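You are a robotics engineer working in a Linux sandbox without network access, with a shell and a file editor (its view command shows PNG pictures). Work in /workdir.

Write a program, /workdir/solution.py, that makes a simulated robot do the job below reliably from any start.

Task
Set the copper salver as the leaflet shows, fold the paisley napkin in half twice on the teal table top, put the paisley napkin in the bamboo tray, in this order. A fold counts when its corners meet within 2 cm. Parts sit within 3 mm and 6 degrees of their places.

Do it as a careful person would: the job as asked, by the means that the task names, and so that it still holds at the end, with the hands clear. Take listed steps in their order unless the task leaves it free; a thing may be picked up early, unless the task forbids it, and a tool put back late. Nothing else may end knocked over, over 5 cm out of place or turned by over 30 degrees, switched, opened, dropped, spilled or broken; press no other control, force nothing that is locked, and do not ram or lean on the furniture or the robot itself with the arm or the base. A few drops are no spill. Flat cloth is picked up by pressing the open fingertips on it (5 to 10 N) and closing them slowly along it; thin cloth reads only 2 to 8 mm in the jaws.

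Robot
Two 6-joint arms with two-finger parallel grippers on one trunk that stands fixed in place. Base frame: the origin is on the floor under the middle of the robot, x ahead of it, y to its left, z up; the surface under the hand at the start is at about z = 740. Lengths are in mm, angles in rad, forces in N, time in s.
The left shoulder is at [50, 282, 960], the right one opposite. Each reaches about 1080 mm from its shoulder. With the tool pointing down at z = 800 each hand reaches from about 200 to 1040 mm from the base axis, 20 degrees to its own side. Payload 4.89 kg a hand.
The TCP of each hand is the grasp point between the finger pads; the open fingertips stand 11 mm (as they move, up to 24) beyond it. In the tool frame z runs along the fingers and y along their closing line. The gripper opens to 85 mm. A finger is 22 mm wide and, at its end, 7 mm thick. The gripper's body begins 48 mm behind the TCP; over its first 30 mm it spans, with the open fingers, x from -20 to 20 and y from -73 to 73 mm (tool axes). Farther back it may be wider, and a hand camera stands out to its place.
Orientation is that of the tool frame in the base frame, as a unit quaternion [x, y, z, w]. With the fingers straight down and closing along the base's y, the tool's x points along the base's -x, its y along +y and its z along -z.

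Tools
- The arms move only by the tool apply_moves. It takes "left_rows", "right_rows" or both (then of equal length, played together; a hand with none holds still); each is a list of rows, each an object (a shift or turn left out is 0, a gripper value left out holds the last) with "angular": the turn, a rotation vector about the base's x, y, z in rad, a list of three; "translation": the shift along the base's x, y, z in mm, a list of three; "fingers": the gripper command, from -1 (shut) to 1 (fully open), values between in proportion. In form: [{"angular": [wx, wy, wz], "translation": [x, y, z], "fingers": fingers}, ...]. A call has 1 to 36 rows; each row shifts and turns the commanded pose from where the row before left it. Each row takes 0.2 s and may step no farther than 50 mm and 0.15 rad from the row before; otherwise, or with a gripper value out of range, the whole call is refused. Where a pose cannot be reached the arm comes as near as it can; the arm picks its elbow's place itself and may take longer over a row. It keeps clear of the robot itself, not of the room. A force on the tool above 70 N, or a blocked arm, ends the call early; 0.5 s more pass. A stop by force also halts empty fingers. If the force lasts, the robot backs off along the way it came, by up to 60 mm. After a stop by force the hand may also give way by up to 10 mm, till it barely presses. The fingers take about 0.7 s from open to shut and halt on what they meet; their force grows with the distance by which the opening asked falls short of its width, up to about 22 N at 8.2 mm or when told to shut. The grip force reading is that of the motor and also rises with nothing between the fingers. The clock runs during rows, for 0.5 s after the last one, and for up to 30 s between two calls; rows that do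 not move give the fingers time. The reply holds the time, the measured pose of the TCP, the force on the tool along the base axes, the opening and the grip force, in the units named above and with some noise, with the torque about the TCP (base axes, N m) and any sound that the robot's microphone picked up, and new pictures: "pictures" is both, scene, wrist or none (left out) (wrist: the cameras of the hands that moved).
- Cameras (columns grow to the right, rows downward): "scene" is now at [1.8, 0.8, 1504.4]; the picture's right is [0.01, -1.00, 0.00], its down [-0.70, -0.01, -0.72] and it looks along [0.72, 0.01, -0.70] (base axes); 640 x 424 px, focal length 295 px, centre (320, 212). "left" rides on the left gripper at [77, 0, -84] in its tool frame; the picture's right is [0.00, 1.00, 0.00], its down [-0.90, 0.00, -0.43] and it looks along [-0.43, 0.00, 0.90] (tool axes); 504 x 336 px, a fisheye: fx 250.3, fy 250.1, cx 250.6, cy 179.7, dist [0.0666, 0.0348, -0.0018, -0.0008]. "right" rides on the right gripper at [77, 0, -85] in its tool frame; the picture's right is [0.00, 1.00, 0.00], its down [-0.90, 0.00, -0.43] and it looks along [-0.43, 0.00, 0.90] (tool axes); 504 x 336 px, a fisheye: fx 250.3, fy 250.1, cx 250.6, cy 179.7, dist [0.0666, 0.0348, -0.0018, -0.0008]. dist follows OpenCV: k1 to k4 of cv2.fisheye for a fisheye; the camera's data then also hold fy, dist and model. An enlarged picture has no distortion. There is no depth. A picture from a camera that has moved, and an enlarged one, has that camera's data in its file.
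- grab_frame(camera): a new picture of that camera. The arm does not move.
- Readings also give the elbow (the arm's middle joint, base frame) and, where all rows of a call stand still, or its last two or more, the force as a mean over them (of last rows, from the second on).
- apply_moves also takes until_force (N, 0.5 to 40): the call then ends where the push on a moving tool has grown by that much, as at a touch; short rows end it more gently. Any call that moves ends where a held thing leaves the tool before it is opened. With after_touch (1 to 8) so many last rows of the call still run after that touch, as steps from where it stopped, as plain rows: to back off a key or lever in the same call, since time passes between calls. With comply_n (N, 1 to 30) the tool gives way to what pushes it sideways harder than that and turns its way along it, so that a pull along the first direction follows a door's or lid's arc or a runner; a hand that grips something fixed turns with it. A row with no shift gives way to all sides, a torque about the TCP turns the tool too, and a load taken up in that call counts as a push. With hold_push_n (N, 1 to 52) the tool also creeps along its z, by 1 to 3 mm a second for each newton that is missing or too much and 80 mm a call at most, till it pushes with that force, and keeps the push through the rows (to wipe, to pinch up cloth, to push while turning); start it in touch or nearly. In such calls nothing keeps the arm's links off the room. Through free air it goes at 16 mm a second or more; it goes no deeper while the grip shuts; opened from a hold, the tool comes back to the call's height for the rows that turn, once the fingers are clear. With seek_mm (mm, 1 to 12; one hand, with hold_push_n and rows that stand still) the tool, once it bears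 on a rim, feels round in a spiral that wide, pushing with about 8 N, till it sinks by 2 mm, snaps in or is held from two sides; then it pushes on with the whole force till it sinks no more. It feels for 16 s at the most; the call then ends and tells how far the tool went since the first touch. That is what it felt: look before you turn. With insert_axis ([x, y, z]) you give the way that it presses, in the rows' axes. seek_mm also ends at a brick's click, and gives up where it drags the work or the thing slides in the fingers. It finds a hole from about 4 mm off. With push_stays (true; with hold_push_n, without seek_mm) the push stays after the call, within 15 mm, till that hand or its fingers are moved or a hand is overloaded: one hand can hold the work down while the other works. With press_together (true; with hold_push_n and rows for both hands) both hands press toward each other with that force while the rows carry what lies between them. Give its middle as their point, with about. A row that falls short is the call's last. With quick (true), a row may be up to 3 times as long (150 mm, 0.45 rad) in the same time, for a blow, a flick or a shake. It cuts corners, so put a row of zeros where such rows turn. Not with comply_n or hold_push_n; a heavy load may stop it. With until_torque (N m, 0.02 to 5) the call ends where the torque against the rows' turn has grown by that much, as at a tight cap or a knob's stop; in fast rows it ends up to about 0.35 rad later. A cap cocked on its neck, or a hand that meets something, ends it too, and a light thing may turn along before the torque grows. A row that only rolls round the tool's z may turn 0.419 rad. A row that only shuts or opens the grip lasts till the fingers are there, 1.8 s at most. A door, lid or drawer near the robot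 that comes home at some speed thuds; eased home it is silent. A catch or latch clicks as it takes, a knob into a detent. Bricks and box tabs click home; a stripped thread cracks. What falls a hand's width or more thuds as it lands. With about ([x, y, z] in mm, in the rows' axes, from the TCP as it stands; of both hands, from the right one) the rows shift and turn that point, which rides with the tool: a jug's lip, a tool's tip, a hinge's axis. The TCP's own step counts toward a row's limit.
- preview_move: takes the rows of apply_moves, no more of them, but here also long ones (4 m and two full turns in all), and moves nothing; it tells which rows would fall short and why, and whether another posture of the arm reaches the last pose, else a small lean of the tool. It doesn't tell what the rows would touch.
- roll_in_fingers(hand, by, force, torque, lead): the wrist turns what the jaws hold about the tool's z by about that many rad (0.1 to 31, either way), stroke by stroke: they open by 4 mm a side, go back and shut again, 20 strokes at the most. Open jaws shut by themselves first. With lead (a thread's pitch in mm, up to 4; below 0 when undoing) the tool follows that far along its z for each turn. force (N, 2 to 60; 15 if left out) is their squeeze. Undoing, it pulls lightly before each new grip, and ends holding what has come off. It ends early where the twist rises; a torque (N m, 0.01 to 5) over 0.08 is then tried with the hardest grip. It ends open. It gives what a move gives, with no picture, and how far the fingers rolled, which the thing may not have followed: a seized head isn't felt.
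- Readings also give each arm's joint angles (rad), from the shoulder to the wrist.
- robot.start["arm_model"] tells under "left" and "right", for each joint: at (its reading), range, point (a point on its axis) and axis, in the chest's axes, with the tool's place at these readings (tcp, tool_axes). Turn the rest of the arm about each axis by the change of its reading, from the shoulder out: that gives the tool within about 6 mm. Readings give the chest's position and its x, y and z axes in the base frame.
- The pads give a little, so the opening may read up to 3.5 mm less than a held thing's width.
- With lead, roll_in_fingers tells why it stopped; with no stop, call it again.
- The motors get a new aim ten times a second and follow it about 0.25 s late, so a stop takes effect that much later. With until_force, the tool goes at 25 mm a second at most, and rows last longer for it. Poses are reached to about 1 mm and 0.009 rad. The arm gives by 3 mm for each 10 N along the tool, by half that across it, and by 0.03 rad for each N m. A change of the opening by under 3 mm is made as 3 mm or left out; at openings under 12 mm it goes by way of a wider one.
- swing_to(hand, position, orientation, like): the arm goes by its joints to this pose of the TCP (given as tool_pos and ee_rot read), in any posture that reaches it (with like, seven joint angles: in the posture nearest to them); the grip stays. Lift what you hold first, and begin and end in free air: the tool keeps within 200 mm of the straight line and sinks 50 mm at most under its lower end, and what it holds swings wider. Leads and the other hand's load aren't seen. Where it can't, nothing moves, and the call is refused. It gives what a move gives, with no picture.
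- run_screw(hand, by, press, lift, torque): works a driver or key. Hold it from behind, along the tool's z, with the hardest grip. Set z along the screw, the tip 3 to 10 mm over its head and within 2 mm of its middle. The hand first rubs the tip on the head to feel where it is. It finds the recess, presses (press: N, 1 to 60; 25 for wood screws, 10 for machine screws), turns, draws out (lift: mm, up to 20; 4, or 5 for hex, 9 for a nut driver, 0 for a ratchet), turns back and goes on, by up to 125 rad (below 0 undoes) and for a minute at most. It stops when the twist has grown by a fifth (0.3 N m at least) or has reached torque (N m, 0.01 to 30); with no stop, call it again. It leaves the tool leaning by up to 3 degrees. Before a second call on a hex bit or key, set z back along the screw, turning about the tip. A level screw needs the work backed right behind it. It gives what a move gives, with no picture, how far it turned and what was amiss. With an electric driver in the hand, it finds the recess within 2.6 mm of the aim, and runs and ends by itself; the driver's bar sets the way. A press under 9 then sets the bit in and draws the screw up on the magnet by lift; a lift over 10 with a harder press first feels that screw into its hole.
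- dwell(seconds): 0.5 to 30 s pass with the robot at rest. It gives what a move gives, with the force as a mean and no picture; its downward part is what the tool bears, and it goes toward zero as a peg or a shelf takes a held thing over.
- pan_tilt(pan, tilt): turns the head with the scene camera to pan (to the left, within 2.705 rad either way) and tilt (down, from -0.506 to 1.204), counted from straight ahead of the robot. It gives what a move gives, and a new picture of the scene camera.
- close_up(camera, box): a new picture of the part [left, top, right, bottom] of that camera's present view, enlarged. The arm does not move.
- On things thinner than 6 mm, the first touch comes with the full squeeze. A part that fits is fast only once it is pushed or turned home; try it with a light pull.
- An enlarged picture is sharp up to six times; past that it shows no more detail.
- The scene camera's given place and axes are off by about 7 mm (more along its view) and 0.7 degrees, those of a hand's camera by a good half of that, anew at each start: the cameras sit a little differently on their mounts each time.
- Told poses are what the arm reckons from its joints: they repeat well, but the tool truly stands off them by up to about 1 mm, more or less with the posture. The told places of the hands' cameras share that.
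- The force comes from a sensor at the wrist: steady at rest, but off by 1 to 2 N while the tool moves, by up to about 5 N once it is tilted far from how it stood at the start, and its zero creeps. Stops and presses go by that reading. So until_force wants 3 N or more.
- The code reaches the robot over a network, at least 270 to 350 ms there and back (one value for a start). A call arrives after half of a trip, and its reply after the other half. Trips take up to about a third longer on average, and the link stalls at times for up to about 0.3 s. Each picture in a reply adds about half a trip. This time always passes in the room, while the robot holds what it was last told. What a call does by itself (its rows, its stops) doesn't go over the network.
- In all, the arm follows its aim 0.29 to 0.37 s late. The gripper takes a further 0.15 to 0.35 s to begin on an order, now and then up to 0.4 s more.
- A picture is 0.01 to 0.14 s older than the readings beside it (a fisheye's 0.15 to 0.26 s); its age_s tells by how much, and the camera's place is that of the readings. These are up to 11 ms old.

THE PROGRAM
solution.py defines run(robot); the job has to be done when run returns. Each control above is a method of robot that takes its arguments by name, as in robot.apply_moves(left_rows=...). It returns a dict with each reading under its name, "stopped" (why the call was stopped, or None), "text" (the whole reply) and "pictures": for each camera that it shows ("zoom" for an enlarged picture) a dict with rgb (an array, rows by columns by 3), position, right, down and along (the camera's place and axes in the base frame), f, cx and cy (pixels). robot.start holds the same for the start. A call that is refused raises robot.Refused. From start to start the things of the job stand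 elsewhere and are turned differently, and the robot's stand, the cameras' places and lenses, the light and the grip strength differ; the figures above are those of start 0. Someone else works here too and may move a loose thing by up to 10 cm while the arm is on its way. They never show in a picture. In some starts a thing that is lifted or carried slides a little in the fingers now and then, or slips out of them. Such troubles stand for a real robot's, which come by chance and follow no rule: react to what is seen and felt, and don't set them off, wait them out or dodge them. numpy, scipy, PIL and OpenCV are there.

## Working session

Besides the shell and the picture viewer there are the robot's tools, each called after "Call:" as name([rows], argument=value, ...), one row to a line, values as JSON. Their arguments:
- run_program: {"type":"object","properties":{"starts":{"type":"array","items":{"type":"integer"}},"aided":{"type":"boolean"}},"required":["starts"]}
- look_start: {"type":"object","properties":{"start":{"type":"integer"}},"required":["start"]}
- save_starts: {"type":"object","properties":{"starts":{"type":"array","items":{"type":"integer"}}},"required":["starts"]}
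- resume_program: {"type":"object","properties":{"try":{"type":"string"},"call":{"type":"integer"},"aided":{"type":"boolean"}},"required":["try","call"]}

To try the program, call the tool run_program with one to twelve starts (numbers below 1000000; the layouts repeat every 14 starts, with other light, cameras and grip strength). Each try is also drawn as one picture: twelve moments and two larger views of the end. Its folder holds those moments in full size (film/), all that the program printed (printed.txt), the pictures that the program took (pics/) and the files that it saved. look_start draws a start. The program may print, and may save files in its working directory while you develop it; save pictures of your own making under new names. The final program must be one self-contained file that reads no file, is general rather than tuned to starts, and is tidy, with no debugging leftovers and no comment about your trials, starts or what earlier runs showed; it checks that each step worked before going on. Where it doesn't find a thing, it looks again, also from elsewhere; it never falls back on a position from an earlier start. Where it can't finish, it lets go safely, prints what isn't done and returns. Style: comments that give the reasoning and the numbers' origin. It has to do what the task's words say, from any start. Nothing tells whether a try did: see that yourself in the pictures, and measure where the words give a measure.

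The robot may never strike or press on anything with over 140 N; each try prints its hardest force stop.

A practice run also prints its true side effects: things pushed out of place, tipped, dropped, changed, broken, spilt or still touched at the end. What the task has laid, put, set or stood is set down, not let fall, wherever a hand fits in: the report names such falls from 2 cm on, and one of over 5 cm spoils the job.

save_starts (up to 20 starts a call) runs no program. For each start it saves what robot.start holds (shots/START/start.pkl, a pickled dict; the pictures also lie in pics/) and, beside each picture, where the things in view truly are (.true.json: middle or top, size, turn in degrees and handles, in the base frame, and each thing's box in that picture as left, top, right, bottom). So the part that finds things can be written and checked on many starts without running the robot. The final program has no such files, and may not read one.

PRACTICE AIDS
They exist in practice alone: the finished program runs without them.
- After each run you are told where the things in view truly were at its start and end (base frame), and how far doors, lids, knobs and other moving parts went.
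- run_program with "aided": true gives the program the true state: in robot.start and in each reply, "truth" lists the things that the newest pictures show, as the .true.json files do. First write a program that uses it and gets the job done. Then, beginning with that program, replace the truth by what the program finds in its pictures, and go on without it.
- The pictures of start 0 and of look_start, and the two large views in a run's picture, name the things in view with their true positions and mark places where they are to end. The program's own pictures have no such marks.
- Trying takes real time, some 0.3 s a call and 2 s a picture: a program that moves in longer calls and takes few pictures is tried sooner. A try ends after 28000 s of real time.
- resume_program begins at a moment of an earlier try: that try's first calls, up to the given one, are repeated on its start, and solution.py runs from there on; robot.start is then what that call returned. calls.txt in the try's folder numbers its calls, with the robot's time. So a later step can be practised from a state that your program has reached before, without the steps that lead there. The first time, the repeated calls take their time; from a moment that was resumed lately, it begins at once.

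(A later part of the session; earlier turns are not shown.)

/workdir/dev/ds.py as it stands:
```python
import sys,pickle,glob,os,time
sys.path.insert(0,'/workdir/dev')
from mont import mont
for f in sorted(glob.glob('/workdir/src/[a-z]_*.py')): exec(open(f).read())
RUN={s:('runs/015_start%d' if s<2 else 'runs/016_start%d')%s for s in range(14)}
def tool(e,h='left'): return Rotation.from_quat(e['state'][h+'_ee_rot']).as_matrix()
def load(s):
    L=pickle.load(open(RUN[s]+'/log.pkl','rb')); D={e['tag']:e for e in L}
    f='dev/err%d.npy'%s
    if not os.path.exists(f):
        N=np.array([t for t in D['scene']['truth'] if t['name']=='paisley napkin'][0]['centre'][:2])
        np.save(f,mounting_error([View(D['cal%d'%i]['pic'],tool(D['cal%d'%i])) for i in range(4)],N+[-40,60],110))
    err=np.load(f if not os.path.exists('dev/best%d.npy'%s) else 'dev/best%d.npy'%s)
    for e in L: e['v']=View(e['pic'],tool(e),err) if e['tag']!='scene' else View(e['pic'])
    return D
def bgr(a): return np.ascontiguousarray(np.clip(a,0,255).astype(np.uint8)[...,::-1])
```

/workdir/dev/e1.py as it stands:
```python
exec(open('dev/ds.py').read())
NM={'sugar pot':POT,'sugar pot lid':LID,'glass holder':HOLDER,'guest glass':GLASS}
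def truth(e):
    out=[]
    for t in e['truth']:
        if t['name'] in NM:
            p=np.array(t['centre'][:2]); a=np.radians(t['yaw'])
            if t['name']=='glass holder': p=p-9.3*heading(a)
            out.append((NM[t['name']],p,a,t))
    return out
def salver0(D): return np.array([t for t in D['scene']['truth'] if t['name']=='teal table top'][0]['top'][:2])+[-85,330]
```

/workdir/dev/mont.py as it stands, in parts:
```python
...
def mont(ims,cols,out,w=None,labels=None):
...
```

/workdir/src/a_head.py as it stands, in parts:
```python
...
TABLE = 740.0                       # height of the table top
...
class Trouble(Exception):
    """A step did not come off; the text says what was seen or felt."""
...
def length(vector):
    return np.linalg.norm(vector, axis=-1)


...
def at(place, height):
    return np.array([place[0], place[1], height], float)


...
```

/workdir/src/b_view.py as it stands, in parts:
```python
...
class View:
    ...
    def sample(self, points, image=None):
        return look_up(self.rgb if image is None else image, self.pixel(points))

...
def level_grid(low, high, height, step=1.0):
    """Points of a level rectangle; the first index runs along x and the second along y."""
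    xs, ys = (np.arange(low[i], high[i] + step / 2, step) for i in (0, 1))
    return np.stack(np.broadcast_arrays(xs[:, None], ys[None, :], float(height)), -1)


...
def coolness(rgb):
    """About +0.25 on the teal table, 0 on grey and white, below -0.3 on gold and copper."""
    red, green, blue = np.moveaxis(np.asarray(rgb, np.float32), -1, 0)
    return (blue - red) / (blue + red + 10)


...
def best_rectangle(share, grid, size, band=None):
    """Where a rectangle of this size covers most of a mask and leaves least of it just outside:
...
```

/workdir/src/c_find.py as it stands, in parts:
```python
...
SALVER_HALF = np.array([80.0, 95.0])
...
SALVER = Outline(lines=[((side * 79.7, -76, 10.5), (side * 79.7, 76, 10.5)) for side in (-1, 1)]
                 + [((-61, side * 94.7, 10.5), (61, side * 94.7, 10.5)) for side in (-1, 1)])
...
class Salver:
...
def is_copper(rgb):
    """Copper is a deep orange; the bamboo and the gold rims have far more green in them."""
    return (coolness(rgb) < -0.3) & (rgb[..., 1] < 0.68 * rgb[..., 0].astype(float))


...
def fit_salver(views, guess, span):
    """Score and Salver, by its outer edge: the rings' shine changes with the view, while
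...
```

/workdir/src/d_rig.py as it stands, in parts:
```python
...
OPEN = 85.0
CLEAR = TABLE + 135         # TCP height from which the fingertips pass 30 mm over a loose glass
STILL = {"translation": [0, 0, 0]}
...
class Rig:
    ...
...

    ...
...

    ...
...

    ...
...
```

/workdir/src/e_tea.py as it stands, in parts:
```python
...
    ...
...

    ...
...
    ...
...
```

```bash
    link = unit(np.stack([-rotation[..., 2, 2], (rotation[..., :2, 2] * heading(angle)).sum(-1)], -1))
    return (length(wrist - 100 * link) < 805) & (abs(roll_of(hand, place, rotation)) < 2.85)


def fingertip(width):
    """How far the fingertips stand beyond the TCP; they swing on an arc (measured by touch)."""
    return float(np.interp(width, [0, 30, 40, 50, 60, 72, 85], [25, 24.5, 23.5, 22, 20.5, 17, 11]))


def gripper_points(width):
    """Points on the outside of the gripper, in the tool frame: pads, links, body and camera."""
    half, tip = width / 2, fingertip(width)
    rows = [(11, half, tip), (11, half + 8, tip), (11, half + 11, tip - 20), (14, half + 20, tip - 36),
            (18, half + 30, tip - 50), (20, max(half + 30, 62), -48), (20, 74, -62), (38, 0, -62)]
    points = [(x * i, y * j, z) for x, y, z in rows for i in (-1, 0, 1) for j in (-1, 1)]
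    points += [(x, y, z) for x, z in ((60, -64), (80, -64), (102, -76), (-58, -70)) for y in (-25, 0, 25)]
    return np.array(points, float)


class Rig:
    """The robot's controls, in terms of poses to go to and places to look at."""

    def __init__(self, robot):
        self.robot = robot
        self.now = robot.start
        self.error = {hand: np.zeros(6) for hand in SIDE}
        self.mount = {hand: (robot.start["pictures"][hand], self.place(hand), self.rotation(hand))
                      for hand in SIDE}

    def place(self, hand):
        return np.array(self.now[hand + "_tool_pos"], float)

    def rotation(self, hand):
        return Rotation.from_quat(self.now[hand + "_ee_rot"]).as_matrix()

    def width(self, hand):
        return self.now[hand + "_width"]

    def play(self, rows, **options):
        """Play rows for one hand or both, 36 to a call; returns why they were stopped, if so."""
        count = max(map(len, rows.values()))
        rows = {hand + "_rows": own + [STILL] * (count - len(own)) for hand, own in rows.items()}
        for first in range(0, count, 36):
            try:
                self.now = self.robot.apply_moves(**{name: own[first:first + 36] for name, own in rows.items()},
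                                                  **options)
            except self.robot.Refused as reason:
                raise Trouble(f"a move was refused: {reason}")
            if self.now["stopped"]:
                break
        return self.now["stopped"]

    def legs(self, hand, poses):
        """From the present pose through the given (place, rotation) ones, each as place, axis and
        yaw; None keeps a value. The yaw is counted so that the wrist stays within its range."""
        place, rotation = self.place(hand), self.rotation(hand)
        legs = []
        for new_place, new_rotation in [(None, None), *poses]:
            place = place if new_place is None else np.array(new_place, float)
            rotation = rotation if new_rotation is None else new_rotation
            yaw = arm_plane(hand, place, rotation)[0] + roll_of(hand, place, rotation)
            legs.append([*place, *-rotation[:, 2], yaw])
        return np.array(legs)

    def move(self, ways, step=40.0, width=None, strict=True):
        """Take each hand named in ways through its poses, both in step, at most so many mm a row.
        Unless told otherwise, a stop or an end off the mark is Trouble."""
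        legs = {hand: self.legs(hand, poses) for hand, poses in ways.items()}
        changes = [np.diff(own, axis=0) for own in legs.values()]
        needs = [np.maximum(length(one[:, :3]) / step, length(one[:, 3:]) / 0.13) for one in changes]
        counts = np.ceil(np.max(needs, 0) + 1e-6).astype(int)
        rows = {}
        for hand, own in legs.items():
            track = np.vstack([own[:1]] + [np.linspace(a, b, n + 1)[1:] for a, b, n in zip(own, own[1:], counts)])
            turns = [leaning(unit(one[3:6])) @ pointing_down(one[6]) for one in track]
            rows[hand] = [{"translation": offset.tolist(), "angular": turn_between(a, b).tolist()}
                          for offset, a, b in zip(np.diff(track[:, :3], axis=0), turns, turns[1:])] + [STILL]
            if width is not None:
                rows[hand][0]["fingers"] = width / OPEN * 2 - 1
        stopped = self.play(rows)
        for hand, own in legs.items():
            miss = self.legs(hand, [])[0] - own[-1]
            if strict and (stopped or length(miss[:3]) > 5 or length(miss[3:]) > 0.06):
                raise Trouble(stopped or f"the {hand} hand ended {length(miss[:3]):.0f} mm off its aim")
        return stopped

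    def go(self, hand, place=None, rotation=None, **options):
        return self.move({hand: [(place, rotation)]}, **options)

    def travel(self, aims, width=None):
        """Empty hands to these (place, rotation) poses, by way of a height clear of everything."""
        ways = {}
        for hand, (place, rotation) in aims.items():
            here = self.place(hand)
            ways[hand] = [(at(here, max(here[2], CLEAR)), None), (at(place, max(place[2], CLEAR)), rotation),
                          (place, None)]
        self.move(ways, width=width)

    def sink(self, hand, depth, step, force):
        """Straight down, ending at a touch; says whether something ended it early."""
        count = max(1, int(np.ceil(depth / step)))
        return bool(self.play({hand: [{"translation": [0, 0, -depth / count]}] * count}, until_force=force))

    def jaws(self, hands, width):
        """The fingers need up to 0.75 s to begin and 0.7 s for their whole stroke."""
        self.play({hand: [{"fingers": width / OPEN * 2 - 1}] + [STILL] * 3 for hand in hands})

    def park(self, hands=tuple(SIDE)):
        """In front of the table and to the sides, where the arms hide nothing from the head."""
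        self.travel({hand: (np.array([480, 520 * SIDE[hand], 1000]), pointing_down()) for hand in hands})

    def look(self, camera):
        picture = self.robot.grab_frame(camera=camera)["pictures"][camera]
        return self.view_of(camera, picture)

    def view_of(self, camera, picture):
        return View(picture) if camera == "scene" else View(picture, self.rotation(camera), self.error[camera])

    def look_closely(self, hand, place, radius):
        """An enlarged picture of a ball of this radius, from a hand's camera."""
        picture, old_place, old_rotation = self.mount[hand]
        back = old_rotation @ self.rotation(hand).T         # the camera rides on the tool
        view = View(picture, old_rotation, self.error[hand])
        spot = old_place + back @ (place - self.place(hand))
        size = np.array(view.rgb.shape[1::-1])
        half = np.clip(view.focal[0] * radius / length(spot - view.eye), 42, size.min() / 2)
        middle = np.clip(view.pixel(spot), half, size - half)
        box = [int(edge) for edge in (*(middle - half), *(middle + half))]
        return self.view_of(hand, self.robot.close_up(camera=hand, box=box)["pictures"]["zoom"])

    def calibrate(self, hand, middle):
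        """Find a hand camera's mounting error over the napkin's print.

        The error is some 4 mm, more than the rings' play. To tell a shift from a turn the same
        patch must be seen in different parts of the picture, from different heights and yaws.
        """
        views = []
        for yaw, height, ahead, aside in ((0, 170, -20, 0), (0, 150, -10, -100), (0, 150, 50, 0),
                                          (0, 150, -10, 100), (0, 260, -60, 0), (0, 100, -10, 0),
                                          (1.3, 130, -10, 0), (2.5, 140, -10, 0)):
            yaw *= -SIDE[hand]
            place = middle + ahead * heading(yaw) + aside * heading(yaw + np.pi / 2)
            self.go(hand, at(place, TABLE + height), pointing_down(yaw), width=OPEN)
            views.append(self.look(hand))
        self.error[hand] = mounting_error(views, middle, 110)

E
cat > src/e_tea.py <<'E'

# ---------------------------------------------------------------- the tea set: handling it

TEA = "left"                # the hand on the salver's side
CHECK = 0.33                # a rim that is there scores 0.4 to 0.85, chance alignments under 0.3


class Lost(Trouble):
    """The part left the fingers."""


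def posts(parts):
    """Parts as upright cylinders to keep clear of: rows of x, y, radius and top."""
    rows = [(0, 0, 0, 0)]
    for part in parts:
        kind, slant = part.kind, np.sin(part.tilt)
        if kind is LID:
            rows += [(*part.place[:2], 29, part.place[2] + 4 + 29 * slant),
                     (*(part.place + 20 * part.axis)[:2], 9, part.place[2] + 22)]
        else:
            rows += [(*end[:2], kind.radius, part.place[2] + kind.radius * slant) for end in (part.place, part.foot)]
        if kind is HOLDER and part.handle is None:
            rows.append((*part.place[:2], HANDLE, part.place[2]))
        elif kind is HOLDER:
            end = part.place + (HANDLE - 9) * part.handle
            rows.append((*end[:2], 9, end[2] + 2))
    return np.array(rows, float)


def gaps(points, obstacles):
    """For every point and post: the level gap between them, and how far the post's top is higher."""
    return (length(points[..., None, :2] - obstacles[:, :2]) - obstacles[:, 2],
            obstacles[:, 3] - points[..., None, 2])


class TeaSet:
    """Sets the salver, one part at a time; each is looked at before, in and after the grip."""

    def __init__(self, rig, table, salver):
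        self.rig, self.table, self.salver = rig, table, salver
        self.loose = []         # parts as last seen
        self.seated = []        # (kind, offset in the salver's frame) of the parts that are in place
        self.leaflet = salver.middle[0] + 110       # its foot is 115 mm or more behind the salver's middle

    # -- where things are

    def in_place(self, kind, offset):
        """The Part as it would stand at this offset on the salver."""
        place = at(self.salver.spot(offset), TABLE + kind.seat + kind.rim)
        handle = at(heading(self.salver.yaw + HANDLE_TURN), 0) if kind is HOLDER else None
        return Part(kind, place, UP, handle)

    def others(self, part):
        return [one for one in self.loose if one is not part] + [self.in_place(*one) for one in self.seated]

    def watch_from(self, camera, height, yaw=0.0):
        """Bring the hand camera over a place, as near to looking straight down as reach allows."""
        for lean, back in lattice([-0.3, -0.1, 0.1], [0]).tolist() + lattice([0.1], np.arange(25, 300, 25)).tolist():
            rotation = pointing_down(yaw, lean)
            place = at(camera - [back, 0], TABLE + height) - rotation @ [77, 0, -84]
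            if place[0] < self.leaflet - 60 and reachable(TEA, place, rotation):
                return self.rig.travel({TEA: (place, rotation)}, width=OPEN)
        raise Trouble("no place to look from is in reach")

    def measure_salver(self, views):
        """Update the salver's place from these views; a wide search follows only if it has moved."""
        score, salver = fit_salver(views, self.salver, 5)
        if score < 0.4:
            grid = level_grid(self.salver.middle - 230, self.salver.middle + 230, TABLE + 8, 3)
            share = np.max([is_copper(view.sample(grid)) for view in views], 0)
            _, middle, yaw = best_rectangle(share, grid, 2 * SALVER_HALF)
            wide_score, wide = fit_salver(views, Salver(middle, yaw), 18)
            if wide_score > score + 0.05:
                score, salver = wide_score, wide
        if score < 0.2:
            raise Trouble("the salver was not found")
        self.salver = salver

    def survey(self):
        """Find the salver and all loose parts, from further places while some are missing."""
        wanted = {kind: count - sum(one is kind for one, _ in self.seated) for kind, count in KINDS.items()}
        middle = self.salver.middle
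        low = np.array([self.table.near - 30, middle[1] - 300])
        high = np.array([middle[0] + 150, self.table.left + 20])
        views = []
        for offsets in ([(-110, 190), (-170, 70), (-110, -50)], [(-230, -90), (-240, 190), (-30, 230), (-30, 20)]):
            for offset in offsets:
                self.watch_from(middle + offset, 330)
                views.append(self.rig.look(TEA))
            self.measure_salver(views)
            self.loose = []
            found = [(score, kind, place, view) for kind in KINDS if wanted[kind]
                     for score, place, view in round_things(views, kind, low, high)]
            for score, kind, place, view in sorted(found, key=lambda one: -one[0]):
                if score > 0.28 and self.missing(wanted, kind) and self.is_free(place):
                    self.loose.append(Part(kind, place, UP, find_handle(view, place, UP) if kind is HOLDER else None))
            if not any(self.missing(wanted, kind) for kind in KINDS):
                return
        for kind in KINDS:          # what is still missing may lean on something
            found = [one for view in views for one in round_things([view], kind, low, high, 1.5)
                     ] if self.missing(wanted, kind) else []
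            tried = []
            for _, place, _ in sorted(found, key=lambda one: -one[0]):
                if self.missing(wanted, kind) and len(tried) < 4 and self.is_free(place) \
                        and all(length(place - other) > 25 for other in tried):
                    tried.append(place)
                    self.loose += filter(None, [self.examine(kind, place)])

    def missing(self, wanted, kind):
        return sum(part.kind is kind for part in self.loose) < wanted[kind]

    def is_free(self, place):
        """Two rims cannot be nearer than 50 mm, unless one part sits on the other."""
        return all(length((place - part.place)[:2]) > 44 for part in self.others(None))

    def examine(self, kind, guess):
        """The full pose of a part near a guess, from two sides; None if it is not there."""
        views = []
        for offset in ((-15, 0), (-50, 60), (-50, -60)):
            self.watch_from(guess[:2] + offset, max(225, guess[2] - TABLE + 170))
            views.append(self.rig.look_closely(TEA, guess, 75))
        circles = round_things(views[:1], kind, guess[:2] - 60, guess[:2] + 60, 1.5)
        starts = [views[0].point(views[0].pixel(place), guess[2]) for _, place, _ in circles[:2]] or [guess]
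        fits = [fit_leaning(kind, views[1:], start, 6) for start in starts]
        score, part = max(fits + [fit_standing(kind, views[1:], guess, 8)], key=lambda one: one[0])
        if score < CHECK:
            return None
        if kind is HOLDER:
            handles = [find_handle(view, part.place, part.axis) for view in views]
            part.handle = next((one for one in handles if one is not None), None)
        return part

    # -- planning

    def clearance(self, places, rotations, width, obstacles):
        """The least gap between the gripper and its surroundings in each pose; -99 out of reach."""
        points = places[..., None, :] + gripper_points(width) @ np.swapaxes(rotations, -1, -2)
        level, under = gaps(points, obstacles)
        room = np.maximum(level, -under).min((-1, -2))
        floor = TABLE + 12 * (self.salver.distance(points[..., :2]) < 3)
        room = np.minimum(room, 5 * (points[..., 2] - floor).min(-1))
        room = np.minimum(room, (self.leaflet + 0.25 * (points[..., 2] - TABLE) - points[..., 0]).min(-1))
        return np.where(reachable(TEA, places, rotations) & reachable(TEA, places + 75 * UP, rotations), room, -99)

    def plan_grip(self, part, goal):
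        """The tool's orientations for taking a part and for setting it down at the goal.

        The wrist may lean about the closing line, which adds reach and keeps the pads upright.
        Room round the fingers counts most; then little turning and little lean.
        """
        kind, obstacles = part.kind, posts(self.others(part))
        yaws = np.linspace(-np.pi, np.pi, 72, endpoint=False)
        tipped = leaning(part.axis)
        take, put = part.foot + kind.grip * part.axis, goal.foot + kind.grip * UP
        best = (-np.inf, None, None)
        for lean in (0.0, 0.15, 0.3, 0.45, 0.6):
            first = np.array([pointing_down(yaw, lean) for yaw in yaws])
            second, pairs = first, lattice(range(72), range(72))
            cost = 1.0 * abs(wrapped(yaws[pairs[:, 1]] - self.salver.yaw))
            if kind is HOLDER:      # the handle settles the turn, and must stay clear of the fingers
                handle = bearing(tipped.T @ part.handle)
                second, pairs = turn([0, 0, bearing(goal.handle) - handle]) @ first, np.tile(np.arange(72), (2, 1)).T
                askew = np.arcsin(abs(np.sin(yaws - handle)))
                cost = np.where(askew < 0.75, 8 * askew, 200)
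            first = tipped @ first
            taking = self.clearance(take, first, kind.width + 16, obstacles)[pairs[:, 0]]
            putting = self.clearance(put, second, kind.width + 14, obstacles)[pairs[:, 1]]
            swing = abs(roll_of(TEA, take, first)[pairs[:, 0]] - roll_of(TEA, put, second)[pairs[:, 1]])
            worth = np.minimum(taking, 14) + np.minimum(putting, 8) - 1.5 * swing - 12 * lean - cost
            worth += 5 * np.minimum(np.minimum(taking, putting), 0)
            i, j = pairs[worth.argmax()]
            best = max(best, (worth.max(), first[i], second[j]), key=lambda one: one[0])
        if best[0] < -60:
            raise Trouble(f"there is no room or no reach to handle the {kind.name}")
        return best[1:]

    def plan_carry(self, part, goal, last):
        """Poses that carry the held part to over its goal, with the tool ending in orientation last.

        A part may slide down in the fingers by as much as they overlap it, so it is carried
        that much higher than whatever lies on the way. A fall does less harm from low down, so of
        several curves over the table the lowest and shortest is taken.
        """
        rig, kind = self.rig, part.kind
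        start, first = rig.place(TEA), rig.rotation(TEA)
        overlap = kind.top - kind.grip + fingertip(kind.width)
        rim = np.array([at(spot, 0) for spot in kind.radius * heading(np.arange(12) * np.pi / 6)] + [np.zeros(3)])
        body = part.foot - overlap * part.axis + rim @ leaning(part.axis).T
        if kind is HOLDER:
            body = np.vstack([body, part.foot + (17 - overlap) * part.axis + HANDLE * part.handle])
        shape = np.vstack([gripper_points(kind.width), (body - start) @ first])
        end = goal.foot - last @ first.T @ (part.foot - start)
        ends = rig.legs(TEA, [(end, last)])
        share = np.linspace(0, 1, 3 + int(max(length(end - start) / 15, length(np.diff(ends[:, 3:], axis=0)[0]) / 0.12)))
        turns = np.array([leaning(unit(one[3:6])) @ pointing_down(one[6]) for one in np.linspace(*ends, len(share))])
        obstacles, share = posts(self.others(part)), share[:, None]
        best = (np.inf, None)
        for bend in lattice(steps(240, 60), steps(240, 60)) * min(1.0, length((end - start)[:2]) / 150):
            track = start[:2] + share * (end - start)[:2] + 2 * share * (1 - share) * bend
            points = np.c_[track, np.zeros(len(track))][:, None] + shape @ np.swapaxes(turns, 1, 2)
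            level, under = gaps(points, obstacles)
            height = np.maximum(np.where(level < 9, under, 0).max((1, 2)), TABLE + 12 - points[..., 2].min(1)) + 3
            height = ndimage.maximum_filter1d(height, 3)
            places = np.c_[track, height]
            brink = np.maximum(self.table.near + 60 - track[:, 0], track[:, 1] - self.table.left + 60)
            stray = np.maximum(self.salver.middle[1] - 150 - track[:, 1], points[..., 0].max(1) - self.leaflet)
            cost = height - TABLE - kind.grip + 3 * np.maximum(np.maximum(brink, stray), 0)
            cost = (cost + 1000 * ~reachable(TEA, places, turns)).mean() * (50 + length(np.diff(track, axis=0)).sum())
            best = min(best, (cost, places), key=lambda one: one[0])
        return list(zip(best[1], turns))

    # -- doing

    def recheck(self, part, span):
        """Measure a part afresh from where the hand is; Trouble if it is not within span mm."""
        view = self.rig.look_closely(TEA, part.place, 56)
        score, seen = fit_standing(part.kind, [view], part.place, span, part.axis)
        if score < CHECK or not looks_like(part.kind, view, seen.place, seen.axis):
            raise Trouble(f"the {part.kind.name} is no longer where it was seen")
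        part.place = seen.place
        return view

    def take(self, part, goal):
        """Grip a part; returns the orientation in which the tool is to set it down."""
        rig, kind = self.rig, part.kind
        if kind is HOLDER:
            self.watch_from(part.place[:2] - [40, 0], 225)
            view = self.recheck(part, 8)
            handle = find_handle(view, part.place, part.axis)
            part.handle = handle if handle is not None else part.handle
            if part.handle is None:
                raise Trouble("the handle of a glass holder was not seen")
        first, last = self.plan_grip(part, goal)
        rise = kind.top - kind.grip + 36        # the fingertips stop 12 mm or more over the part
        rig.travel({TEA: (at(part.place, CLEAR), first)}, width=kind.width + 16)
        self.recheck(part, 8)
        rig.go(TEA, part.foot + (kind.grip + rise) * part.axis, first, step=20)
        view = self.recheck(part, 5)
        if kind is HOLDER and find_handle(view, part.place, part.axis, part.handle) is None:
            raise Trouble("the glass holder has been turned")
        rig.go(TEA, part.foot + (kind.grip + rise) * part.axis, first)
        row = {"translation": (-part.axis * rise / 10).tolist()}
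        if rig.play({TEA: [row] * 10}, until_force=5):
            raise Trouble(f"the fingers met something on their way round the {kind.name}")
        self.recheck(part, 4)
        rig.jaws([TEA], 0)
        if abs(rig.width(TEA) - kind.width) > 5:
            raise Trouble(f"the jaws closed to {rig.width(TEA):.0f} mm, which is not the {kind.name}")
        jaws = rig.rotation(TEA)[:, 1]          # they have pushed the part to their middle
        part.place = part.place - jaws * (jaws @ (part.foot + kind.grip * part.axis - rig.place(TEA)))
        return last

    def shift_held(self, part, action):
        """Do a move with a part in the jaws, keeping track of where the part is."""
        rig = self.rig
        before, old = rig.place(TEA), rig.rotation(TEA)
        try:
            result = action()
        finally:
            change = rig.rotation(TEA) @ old.T
            part.place, part.axis = rig.place(TEA) + change @ (part.place - before), change @ part.axis
            part.handle = None if part.handle is None else change @ part.handle
            if "left the tool" in (rig.now["stopped"] or "") or rig.width(TEA) < part.kind.width - 8:
                raise Lost(f"the {part.kind.name} slipped out of the fingers")
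        return result

    def measure_held(self, part):
        """Where the part really is in the jaws; if the picture is unclear, the reckoning stands."""
        view = self.rig.look_closely(TEA, part.place - 6 * UP, 50)
        score, seen = fit_held(view, part, self.rig.rotation(TEA)[:, 1])
        if score > (0.25 if part.kind is LID else CHECK):
            part.place, part.axis = seen.place, seen.axis
            if part.kind is HOLDER:
                handle = find_handle(view, part.place, part.axis, part.handle)
                part.handle = part.handle if handle is None else handle

    def align(self, part, goal, nudge):
        """Move the held part, at its present height, upright and straight over the goal."""
        change = leaning(part.axis).T if part.tilt > 0.035 else np.eye(3)
        if part.kind is HOLDER:
            change = turn([0, 0, wrapped(bearing(goal.handle) - bearing(change @ part.handle))]) @ change
        foot = part.foot if part.tilt > 0.035 else part.place - part.kind.rim * UP
        place = at(goal.foot[:2] + nudge, foot[2]) + change @ (self.rig.place(TEA) - foot)
        self.shift_held(part, lambda: self.rig.go(TEA, place, change @ self.rig.rotation(TEA), step=10))

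    def put(self, part, offset, last):
        """Carry the held part to its place and lower it until it bears on the bottom of its seat."""
        rig, kind = self.rig, part.kind
        self.shift_held(part, lambda: rig.go(TEA, rig.place(TEA) + 12 * UP, step=10))
        way = self.plan_carry(part, self.in_place(kind, offset), last)
        self.shift_held(part, lambda: rig.move({TEA: way}, step=25))
        # Every seat has 1.5 to 2 mm of play. If the foot stays up on its edge, feel round it.
        for nudge in [np.zeros(2)] * 2 + list(1.8 * heading(np.array([0, 3, 1.5, 4.5, 0.8, 3.9, 2.3, 5.5]))):
            self.measure_salver([rig.look(TEA)])
            goal = self.in_place(kind, offset)
            for _ in range(2):
                self.measure_held(part)
                large = length((part.foot - goal.foot)[:2]) > 6 or part.tilt > 0.06
                self.align(part, goal, nudge)
                if not large:
                    break
            # The deepest seat, a holder, takes a glass by 30 mm; the rings and the pot take 7 mm.
            entry = goal.foot[2] + (30 if kind is GLASS else 7)
            if part.foot[2] > entry + 5:
                self.shift_held(part, lambda: rig.sink(TEA, part.foot[2] - entry - 4, 4, 4))
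            if not rig.now["stopped"]:
                self.shift_held(part, lambda: rig.sink(TEA, part.foot[2] - goal.foot[2] + 5, 1.2, 4))
            if part.foot[2] > goal.foot[2] + 3:
                self.measure_held(part)         # it may only have slid in the fingers
            if part.foot[2] < goal.foot[2] + 3:
                return
            self.shift_held(part, lambda: rig.go(TEA, rig.place(TEA) + max(5, entry + 6 - part.foot[2]) * UP, step=6))
        raise Trouble(f"the {kind.name} does not go into its seat")

    def let_go(self, kind):
        """Set down whatever is held, open only a little among the other parts, and rise."""
        rig = self.rig
        if rig.now[TEA + "_grip_force"] > 8 and rig.width(TEA) > 8 and not rig.now["stopped"]:
            rig.sink(TEA, rig.place(TEA)[2] - TABLE - kind.grip + 3, 2, 4)
        if rig.width(TEA) > 8:
            rig.jaws([TEA], min(OPEN, max(rig.width(TEA), kind.width + 14)))
        rig.go(TEA, at(rig.place(TEA), max(CLEAR + 20, rig.place(TEA)[2])), step=15, strict=False)

    def inspect(self, kind, offset):
        """After letting go: (is the part well in its place, the Part as seen or None)."""
        self.rig.go(TEA, width=OPEN)
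        self.measure_salver([self.rig.look(TEA)])
        goal = self.in_place(kind, offset)
        view = self.rig.look_closely(TEA, goal.place, 56)
        score, part = fit_standing(kind, [view], goal.place, 6)
        if kind is HOLDER:
            part.handle = find_handle(view, part.place, UP)
        if score < CHECK + 0.07 or not is_seated(part, goal):
            part = self.examine(kind, goal.place)
        return part is not None and is_seated(part, goal), part

    def set_part(self, kind, ring):
        """Bring one part of a kind to a ring, or onto the part that stands there."""
        under = [offset for _, offset in self.seated if length(offset - ring) < 10]
        offset = under[0] if under else ring
        part, problem = None, None
        for _ in range(8):
            try:
                if part is None:
                    self.survey()
                    there = [one for one in self.loose if one.kind is kind]
                    if not there:
                        raise Trouble(f"no loose {kind.name} was found")
                    part = min(there, key=lambda one: length(one.place[:2] - self.salver.spot(ring)))
                try:
                    self.put(part, offset, self.take(part, self.in_place(kind, offset)))
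                finally:
                    self.let_go(kind)
                self.loose = [one for one in self.loose if one is not part]
                done, part = self.inspect(kind, offset)
                if done:
                    local = (part.place[:2] - self.salver.middle) @ turn([0, 0, self.salver.yaw])[:2, :2]
                    # It is within the ring's play of the middle, and the picture is good to 1 mm.
                    self.seated.append((kind, offset if under else (local + ring) / 2))
                    return
                problem = f"the {kind.name} does not sit as it should"
            except Trouble as trouble:
                part, problem = None, trouble
            print(f"Again: {problem}")
        raise Trouble(problem)

    def set_all(self):
        """In the leaflet's order; the far side of each pair first, so nothing is carried over it."""
        self.set_part(POT, POT_RING)
        self.set_part(LID, POT_RING)
        for kind in (HOLDER, GLASS):
            for ring in HOLDER_RINGS:
                self.set_part(kind, ring)


def is_seated(part, goal):
    """Inside the task's 3 mm and 6 degrees, with a margin for the measurement."""
    turned = 0.0
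    if part.kind is HOLDER:
        turned = np.inf if part.handle is None else abs(wrapped(bearing(part.handle) - bearing(goal.handle)))
    return length((part.place - goal.place)[:2]) < 2.8 and abs(part.place - goal.place)[2] < 3.5 \
        and part.tilt < np.radians(4) and turned < np.radians(3.5)

E
cat > src/z_run.py <<'E'

# ---------------------------------------------------------------- the job

@dataclass
class Table:
    near: float         # x of the edge towards the robot
    left: float         # y of the edge on the robot's left


def first_look(rig):
    """The table, the salver and the napkin's middle, to some 2 cm, from the head camera."""
    view = rig.look("scene")
    grid = level_grid((400, -1100), (1400, 1000), TABLE, 4)
    rgb = view.sample(grid)
    red, green, blue = np.moveaxis(rgb, -1, 0)
    teal = ndimage.binary_opening((coolness(rgb) > 0.1) & (green > 0.6 * blue + 0.4 * red), iterations=2)
    labels, count = ndimage.label(teal)
    if not count:
        raise Trouble("the teal table was not seen")
    top = labels == 1 + np.argmax(np.bincount(labels.ravel())[1:])
    hull = cv2.convexHull(np.argwhere(top)[:, ::-1].astype(np.int32))
    top = cv2.fillConvexPoly(np.zeros(top.shape, np.uint8), hull, 1) > 0
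    # The table's front face, 30 mm of teal under the edge, looks like 25 mm more of the top.
    table = Table(np.percentile(grid[top][:, 0], 0.5) + 22, np.percentile(grid[top][:, 1], 99.7))
    score, middle, yaw = best_rectangle(is_copper(rgb) & top, grid, 2 * SALVER_HALF)
    if score < 0.3:
        raise Trouble("the salver was not seen")
    grey = np.log(rgb.mean(-1) + 20)
    busy = ndimage.uniform_filter(abs(grey - ndimage.uniform_filter(grey, 3)), 3) > 0.03
    print_score, napkin, _ = best_rectangle(busy & top & ~teal, grid, (343, 343), 60)
    if print_score < 0.2:
        raise Trouble("the napkin was not seen")
    return table, Salver(middle, yaw), napkin


def run(robot):
    rig = Rig(robot)
    rig.park()
    table, salver, napkin = first_look(rig)
    rig.calibrate(TEA, np.array([min(napkin[0] - 40, 780), napkin[1] + 20]))
    tea = TeaSet(rig, table, salver)
    tea.set_all()
    rig.park()
E
cat > dev/dbg.py <<'E'


# ===== development wrapper (not part of the final program)
import pickle, sys, time, traceback
LOG=[]; TXT=[]; TRUTH={}
def D(*a): TXT.append(' '.join(np.array2string(np.asarray(x,float),precision=2,suppress_small=True) if isinstance(x,(np.ndarray,float)) else str(x) for x in a))
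_print=print
def print(*a): _print(*a); D('PRINT',*a)
class Spy:
    def __init__(s,r): s.r=r; s.start=r.start; s.Refused=r.Refused; s.n=0; s.state=r.start
    def __getattr__(s,name):
        def call(**k):
            r=getattr(s.r,name)(**k); s.n+=1
            if 'left_tool_pos' in r: s.state=r
            if r.get('truth'): TRUTH['t']=r['truth']
            st=[f.name for f in traceback.extract_stack()[:-1] if f.name not in('<lambda>','call','look','look_closely','<module>','run','_run','run_path','_run_code','_run_module_code','_run_module_as_main')]
            if r.get('stopped') and 'until_force' not in k: D(s.n,'STOP',r['stopped'][:90],'/'.join(st))
            for c,p in r['pictures'].items():
                cam=k.get('camera',c); rig=TRUTH.get('rig')
                LOG.append(dict(tag='%d %s'%(s.n,'/'.join(st[-2:])),n=s.n,cam=cam,pic=p,err=None if rig is None or cam=='scene' else rig.error[cam],truth=r.get('truth'),state={a:b for a,b in s.state.items() if a not in('pictures','text','arm_model','truth')}))
            TRUTH['n']=s.n
            return r
        return call
_NM={'sugar pot':POT,'sugar pot lid':LID,'glass holder':HOLDER,'guest glass':GLASS}
def true_part(part):
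    best=None
    for t in TRUTH.get('t') or []:
        if _NM.get(t['name']) is part.kind:
            p=np.array(t['centre'])+[0,0,part.kind.rim-part.kind.top/2]; a=np.radians(t['yaw'])
            if part.kind is HOLDER: p[:2]-=9.3*heading(a)
            if best is None or length(p-part.place)<length(best[0]-part.place): best=(p,a,t['tilt'])
    return best
def spy_fit(name):
    f=globals()[name]
    def g(*a,**k):
        t0=time.process_time(); sc,o=f(*a,**k); who=sys._getframe(1).f_code.co_name
        if isinstance(o,Salver):
            t=[t for t in TRUTH.get('t') or [] if t['name']=='copper salver']
            D(TRUTH['n'],name,who,sc,o.middle,float(np.degrees(o.yaw)),*(['ERR',o.middle-t[0]['centre'][:2]] if t else []))
        else:
            t=true_part(o); D(TRUTH['n'],name,who,o.kind.name,sc,o.place,'tilt',float(np.degrees(o.tilt)),*(['ERR',o.place-t[0],t[2]] if t else []),'cpu %.1f'%(time.process_time()-t0))
        return sc,o
    globals()[name]=g
for _n in('fit_standing','fit_leaning','fit_held','fit_salver'): spy_fit(_n)
def spy_method(cls,name,after):
    f=getattr(cls,name)
    def g(self,*a,**k):
        r=f(self,*a,**k); after(self,r,*a); return r
    g.__name__=name; setattr(cls,name,g)
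spy_method(Rig,'__init__',lambda s,r,*a:TRUTH.update(rig=s))
spy_method(Rig,'calibrate',lambda s,r,h,*a:D('calib',h,s.error[h]*[1,1,1,1e3,1e3,1e3]))
spy_method(TeaSet,'survey',lambda s,r:D(TRUTH['n'],'survey',*[x for p in s.loose for x in (p.kind.name,p.place[:2],None if p.handle is None else int(np.degrees(bearing(p.handle))))]))
spy_method(TeaSet,'plan_grip',lambda s,r,*a:D(TRUTH['n'],'grip',*[np.array([bearing(-R[:,0]),np.arccos(-R[2,2])]) for R in r]))
spy_method(TeaSet,'plan_carry',lambda s,r,p,*a:D(TRUTH['n'],'carry',np.array([q[2]-p.kind.grip-TABLE for q,_ in r]).round()))
spy_method(TeaSet,'align',lambda s,r,p,g,n:D(TRUTH['n'],'aligned',p.foot-g.foot,n))
spy_method(TeaSet,'put',lambda s,r,p,o,*a:D(TRUTH['n'],'put',p.foot-s.in_place(p.kind,o).foot,s.rig.now['stopped']))
_run=run
def run(robot):
    try: _run(Spy(robot))
    finally:
        pickle.dump(LOG,open('log.pkl','wb')); open('dbg.txt','w').write('\n'.join(TXT)+'\n')
E
cat > dev/mk.sh <<'E'
#!/bin/sh
# usage: dev/mk.sh [extra dev files]  -> solution.py
cd /workdir; cat src/*.py "$@" > solution.py; python3 -c "import solution"; rm -rf __pycache__
E
chmod +x dev/mk.sh; dev/mk.sh dev/dbg.py; sed -i 's#src/\[a-c\]_#src/[a-z]_#' dev/ds.py
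python3 - <<'E'
exec(open('dev/e1.py').read())
np.set_printoptions(precision=1,suppress=True,linewidth=190)
class R: 
    def look(s,c): return D['scene']['v']
for s in range(14):
    D=load(s); S=salver0(D); tr={t['name']:t for t in D['scene']['truth']}
    tb,sv,nk=first_look(R()); T=np.array(tr['teal table top']['top'][:2])
    vs=[e['v'] for k,e in D.items() if k.startswith('sur')][:3]
    o=[]
    for tag in('j0a0over','j2a0over','j3a0over','j4a0over'):
        if tag in D: sc,x=fit_salver([D[tag]['v']],Salver(S+[2,1],.01),5); o.append(np.array([sc*10,*(x.middle-S),np.degrees(x.yaw)]))
    sc,x=fit_salver(vs,Salver(S+[2,1],.01),5)
    print(s,np.array([tb.near-T[0]+365,tb.left-T[1]-690]),sv.middle-S,nk-tr['paisley napkin']['centre'][:2],np.array([sc*10,*(x.middle-S),np.degrees(x.yaw)]),*o)
E
```

```text
0 [-16.   4.] [-10.   4.] [-18.  11.] [ 6.3 -1.3  1.7 -0.1] [ 3.4  2.3  3.  -0.1]
1 [-12.   4.] [-6.  4.] [-18.   6.] [ 5.6 -3.9  0.9 -0.1] [ 2.7  2.3 -2.2 -0.4] [ 3.3 -2.6  1.2 -0. ] [ 2.3  0.  -0.5 -0.4] [ 3.6 -1.8  1.2 -0.4]
2 [0. 2.] [10.  2.] [18.  0.] [ 5.6 -0.9  0.2 -0.1] [ 5.  -2.   0.2  0.1] [3.9 1.3 1.2 0.1] [ 4.7  0.8 -0.5  0.4]
3 [-10. -20.] [ -4. -12.] [-10.  -6.] [ 6.3 -2.5  0.3 -0.1] [ 4.1  0.2  0.3 -0.2] [ 4.9 -0.7 -0.8  0.1] [ 3.2 -1.1  1.4 -0.9] [ 4.6 -1.  -0.4  0.3]
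4 [ 8. 12.] [34.  4.] [21. -3.] [ 6.5 -2.2  0.5 -0.2] [ 4.7  1.1 -0.1  0.1] [ 4.8 -0.2 -1.6  0.1] [ 3.5  0.9 -0.4 -0.1] [ 4.7  1.4 -0.5  0.3]
5 [20. 16.] [42.  8.] [34. -5.] [ 6.  -1.2  0.3 -0.2] [ 3.6  1.1 -0.7 -0.1] [ 2.9  1.  -1.4 -1. ] [ 4.4  1.7  0.7 -0.1] [ 4.7  2.2 -0.7 -0.1]
6 [-12.   4.] [-6.  4.] [-8.  2.] [ 6.2 -2.8  1.2 -0.2] [ 3.8  1.8 -0.5  0.1] [ 2.9  1.3 -1.6  0.1] [ 4.7  1.4  1.6 -0.2]
7 [ 2. 12.] [24.  0.] [19. -8.] [ 6.3 -2.6  0.8 -0.3] [ 5.5 -0.5  0.2 -0.1]
8 [-12.  16.] [-6. 12.] [-4. 10.] [ 6.1 -1.6  0.7 -0.1] [ 3.  -0.7 -2.  -0.1] [ 2.3  0.5 -1.9  0.9] [ 2.5  0.9  0.1 -0.1] [4.  1.7 0.5 0.1]
9 [-4. 12.] [14.  4.] [ 5. -1.] [ 6.  -2.1  0.3 -0.1] [ 2.9 -0.5 -1.6 -0. ] [ 4.9  2.1 -1.8 -0.1] [ 3.8  2.3  1.2 -0.4] [ 3.8  2.   0.7 -0. ]
10 [-6. 16.] [ 4. 16.] [ 0. 12.] [ 6.1 -3.1  0.8 -0.1] [ 3.7  0.5 -0.3 -0.2] [ 4.7 -0.6 -2.1 -0.1] [ 2.8 -1.  -3.  -0. ] [ 4.4  1.3 -1.4  0.1]
11 [ 0. 12.] [14. 12.] [ 5. 11.] [ 6.   0.1 -1.1 -0.1] [ 3.8 -2.8  1.2  0.1] [ 2.5 -0.5 -0.2 -1. ] [ 3.8 -0.1  1.1 -0.3] [ 4.2 -0.3 -0.5  0.3]
12 [24. 12.] [46.  4.] [18. -7.] [ 5.7 -4.2  0.4 -0.3] [ 3.6  1.7  0.6 -0.4] [ 2.7 -0.9  1.1 -1.4] [ 2.8  0.1  1.2 -0.1] [ 4.4 -0.3  0.7 -0.3]
13 [-14.  20.] [ 0. 20.] [-9. 15.] [ 6.1 -1.9  1.  -0.1] [ 4.5  1.2 -0.4  0.2] [ 5.5  0.5 -2.1 -0. ] [ 2.4  8.8 10.   4. ] [ 1.9 10.3  1.   0.3]
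```

```bash
cd /workdir; python3 - <<'E'
exec(open('dev/e1.py').read())
ims=[]
for s,tag in[(4,'j0a0over'),(8,'j2a0over'),(12,'sur1')]:
    D=load(s); S=salver0(D); v=D[tag]['v']; g=level_grid(S-110,S+110,750.5,.45); t=v.sample(g); c=np.repeat((128+250*coolness(t))[...,None],3,-1)
    for im in(bgr(t),bgr(c)):
        for p in SALVER.points: cv2.circle(im,(int(round((p[1]+110)/.45)),int(round((p[0]+110)/.45))),1,(0,255,0),-1)
        ims.append(im)
mont(ims[::2]+ims[1::2],3,'m0.png')
E
```

```text
(no output)
```

View /workdir/m0.png

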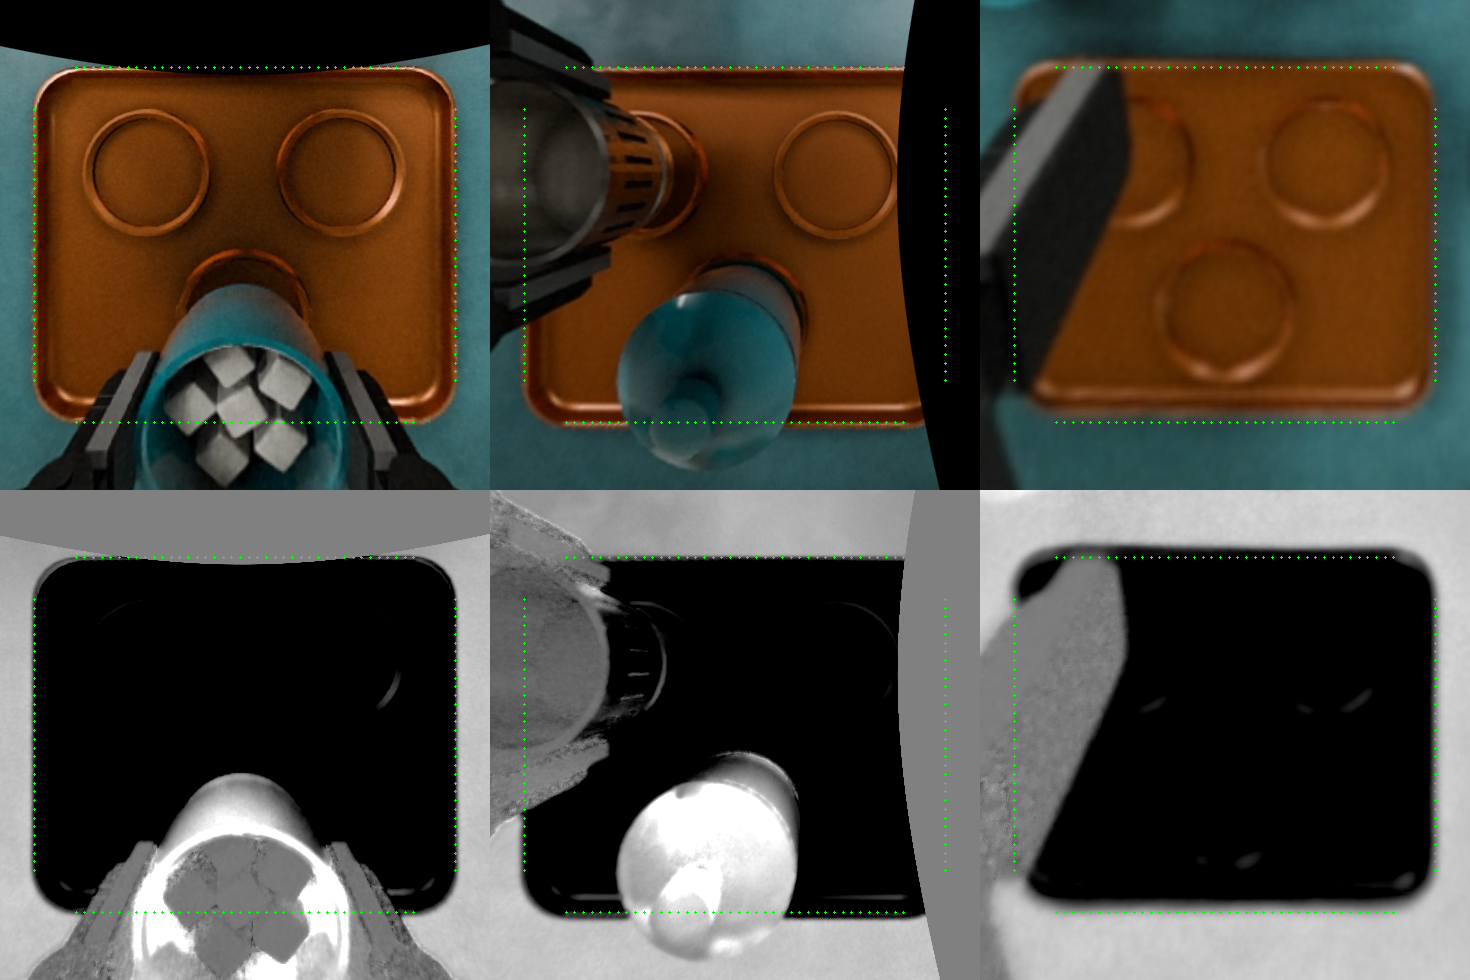

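```bash
cd /workdir; python3 - <<'E'
s=open('src/e_tea.py').read()
a=s.index("    def measure_salver("); b=s.index("    def survey(")
s=s[:a]+'''    def seek_salver(self, view):
        """Score and Salver from a wide search in one view."""
        grid = level_grid(self.salver.middle - 240, self.salver.middle + 240, TABLE + 8, 4)
        _, middle, yaw = best_rectangle(is_copper(view.sample(grid)), grid, 2 * SALVER_HALF)
        return fit_salver([view], Salver(middle, yaw), 18)

    def measure_salver(self):
        """From straight above, where all four edges show alike."""
        for offset in ((-20, 0), (-20, 0), (-90, 0)):
            self.watch_from(self.salver.middle + offset, 265)
            view = self.rig.look(TEA)
            score, salver = fit_salver([view], self.salver, 6)
            if score > 0.42:
                self.salver = salver
                return view
            score, salver = self.seek_salver(view)
            if score > 0.25:
                self.salver = salver
        raise Trouble("the salver was not found")

    def follow_salver(self):
        """With a part in the jaws half of the edge is hidden: enough to notice that the salver
        has been moved, but less exact than the view from above."""
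        view = self.rig.look(TEA)
        score, near = fit_salver([view], self.salver, 6)
        wide_score, wide = self.seek_salver(view) if score < 0.3 else (0, None)
        score, salver = (wide_score, wide) if wide_score > score + 0.1 else (score, near)
        if score > 0.25 and length(salver.middle - self.salver.middle) > 4.5:
            self.salver = salver

'''+s[b:]
s=s.replace('''        middle = self.salver.middle
        low = np''','''        views = [self.measure_salver()]
        middle = self.salver.middle
        low = np''').replace('''        views = []
        for offsets in ([(-110, 190), (-170, 70), (-110, -50)],''','''        for offsets in ([(-80, 190), (-170, 130), (-150, -40)],''').replace('''            self.measure_salver(views)
''','')
s=s.replace('''            self.measure_salver([rig.look(TEA)])
''','''            self.follow_salver()
''')
s=s.replace('''        self.rig.go(TEA, width=OPEN)
        self.measure_salver([self.rig.look(TEA)])
        goal = self.in_place(kind, offset)
        view = self.rig.look_closely(TEA, goal.place, 56)
''','''        self.measure_salver()
        goal = self.in_place(kind, offset)
        view = self.rig.look_closely(TEA, goal.place, 56)
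''')
s=s.replace('''        rig.go(TEA, at(rig.place(TEA), max(CLEAR + 20, rig.place(TEA)[2])), step=15, strict=False)''','''        rig.go(TEA, at(rig.place(TEA), max(CLEAR, rig.place(TEA)[2] + 35)), step=15, strict=False)''')
open('src/e_tea.py','w').write(s)
s=open('src/d_rig.py').read()
s=s.replace("CLEAR = TABLE + 135         # TCP height from which the fingertips pass 30 mm over a loose glass","CLEAR = TABLE + 140         # TCP height from which the fingertips pass 20 mm over a seated glass")
open('src/d_rig.py','w').write(s)
E
dev/mk.sh dev/dbg.py
```

```text
(no output)
```

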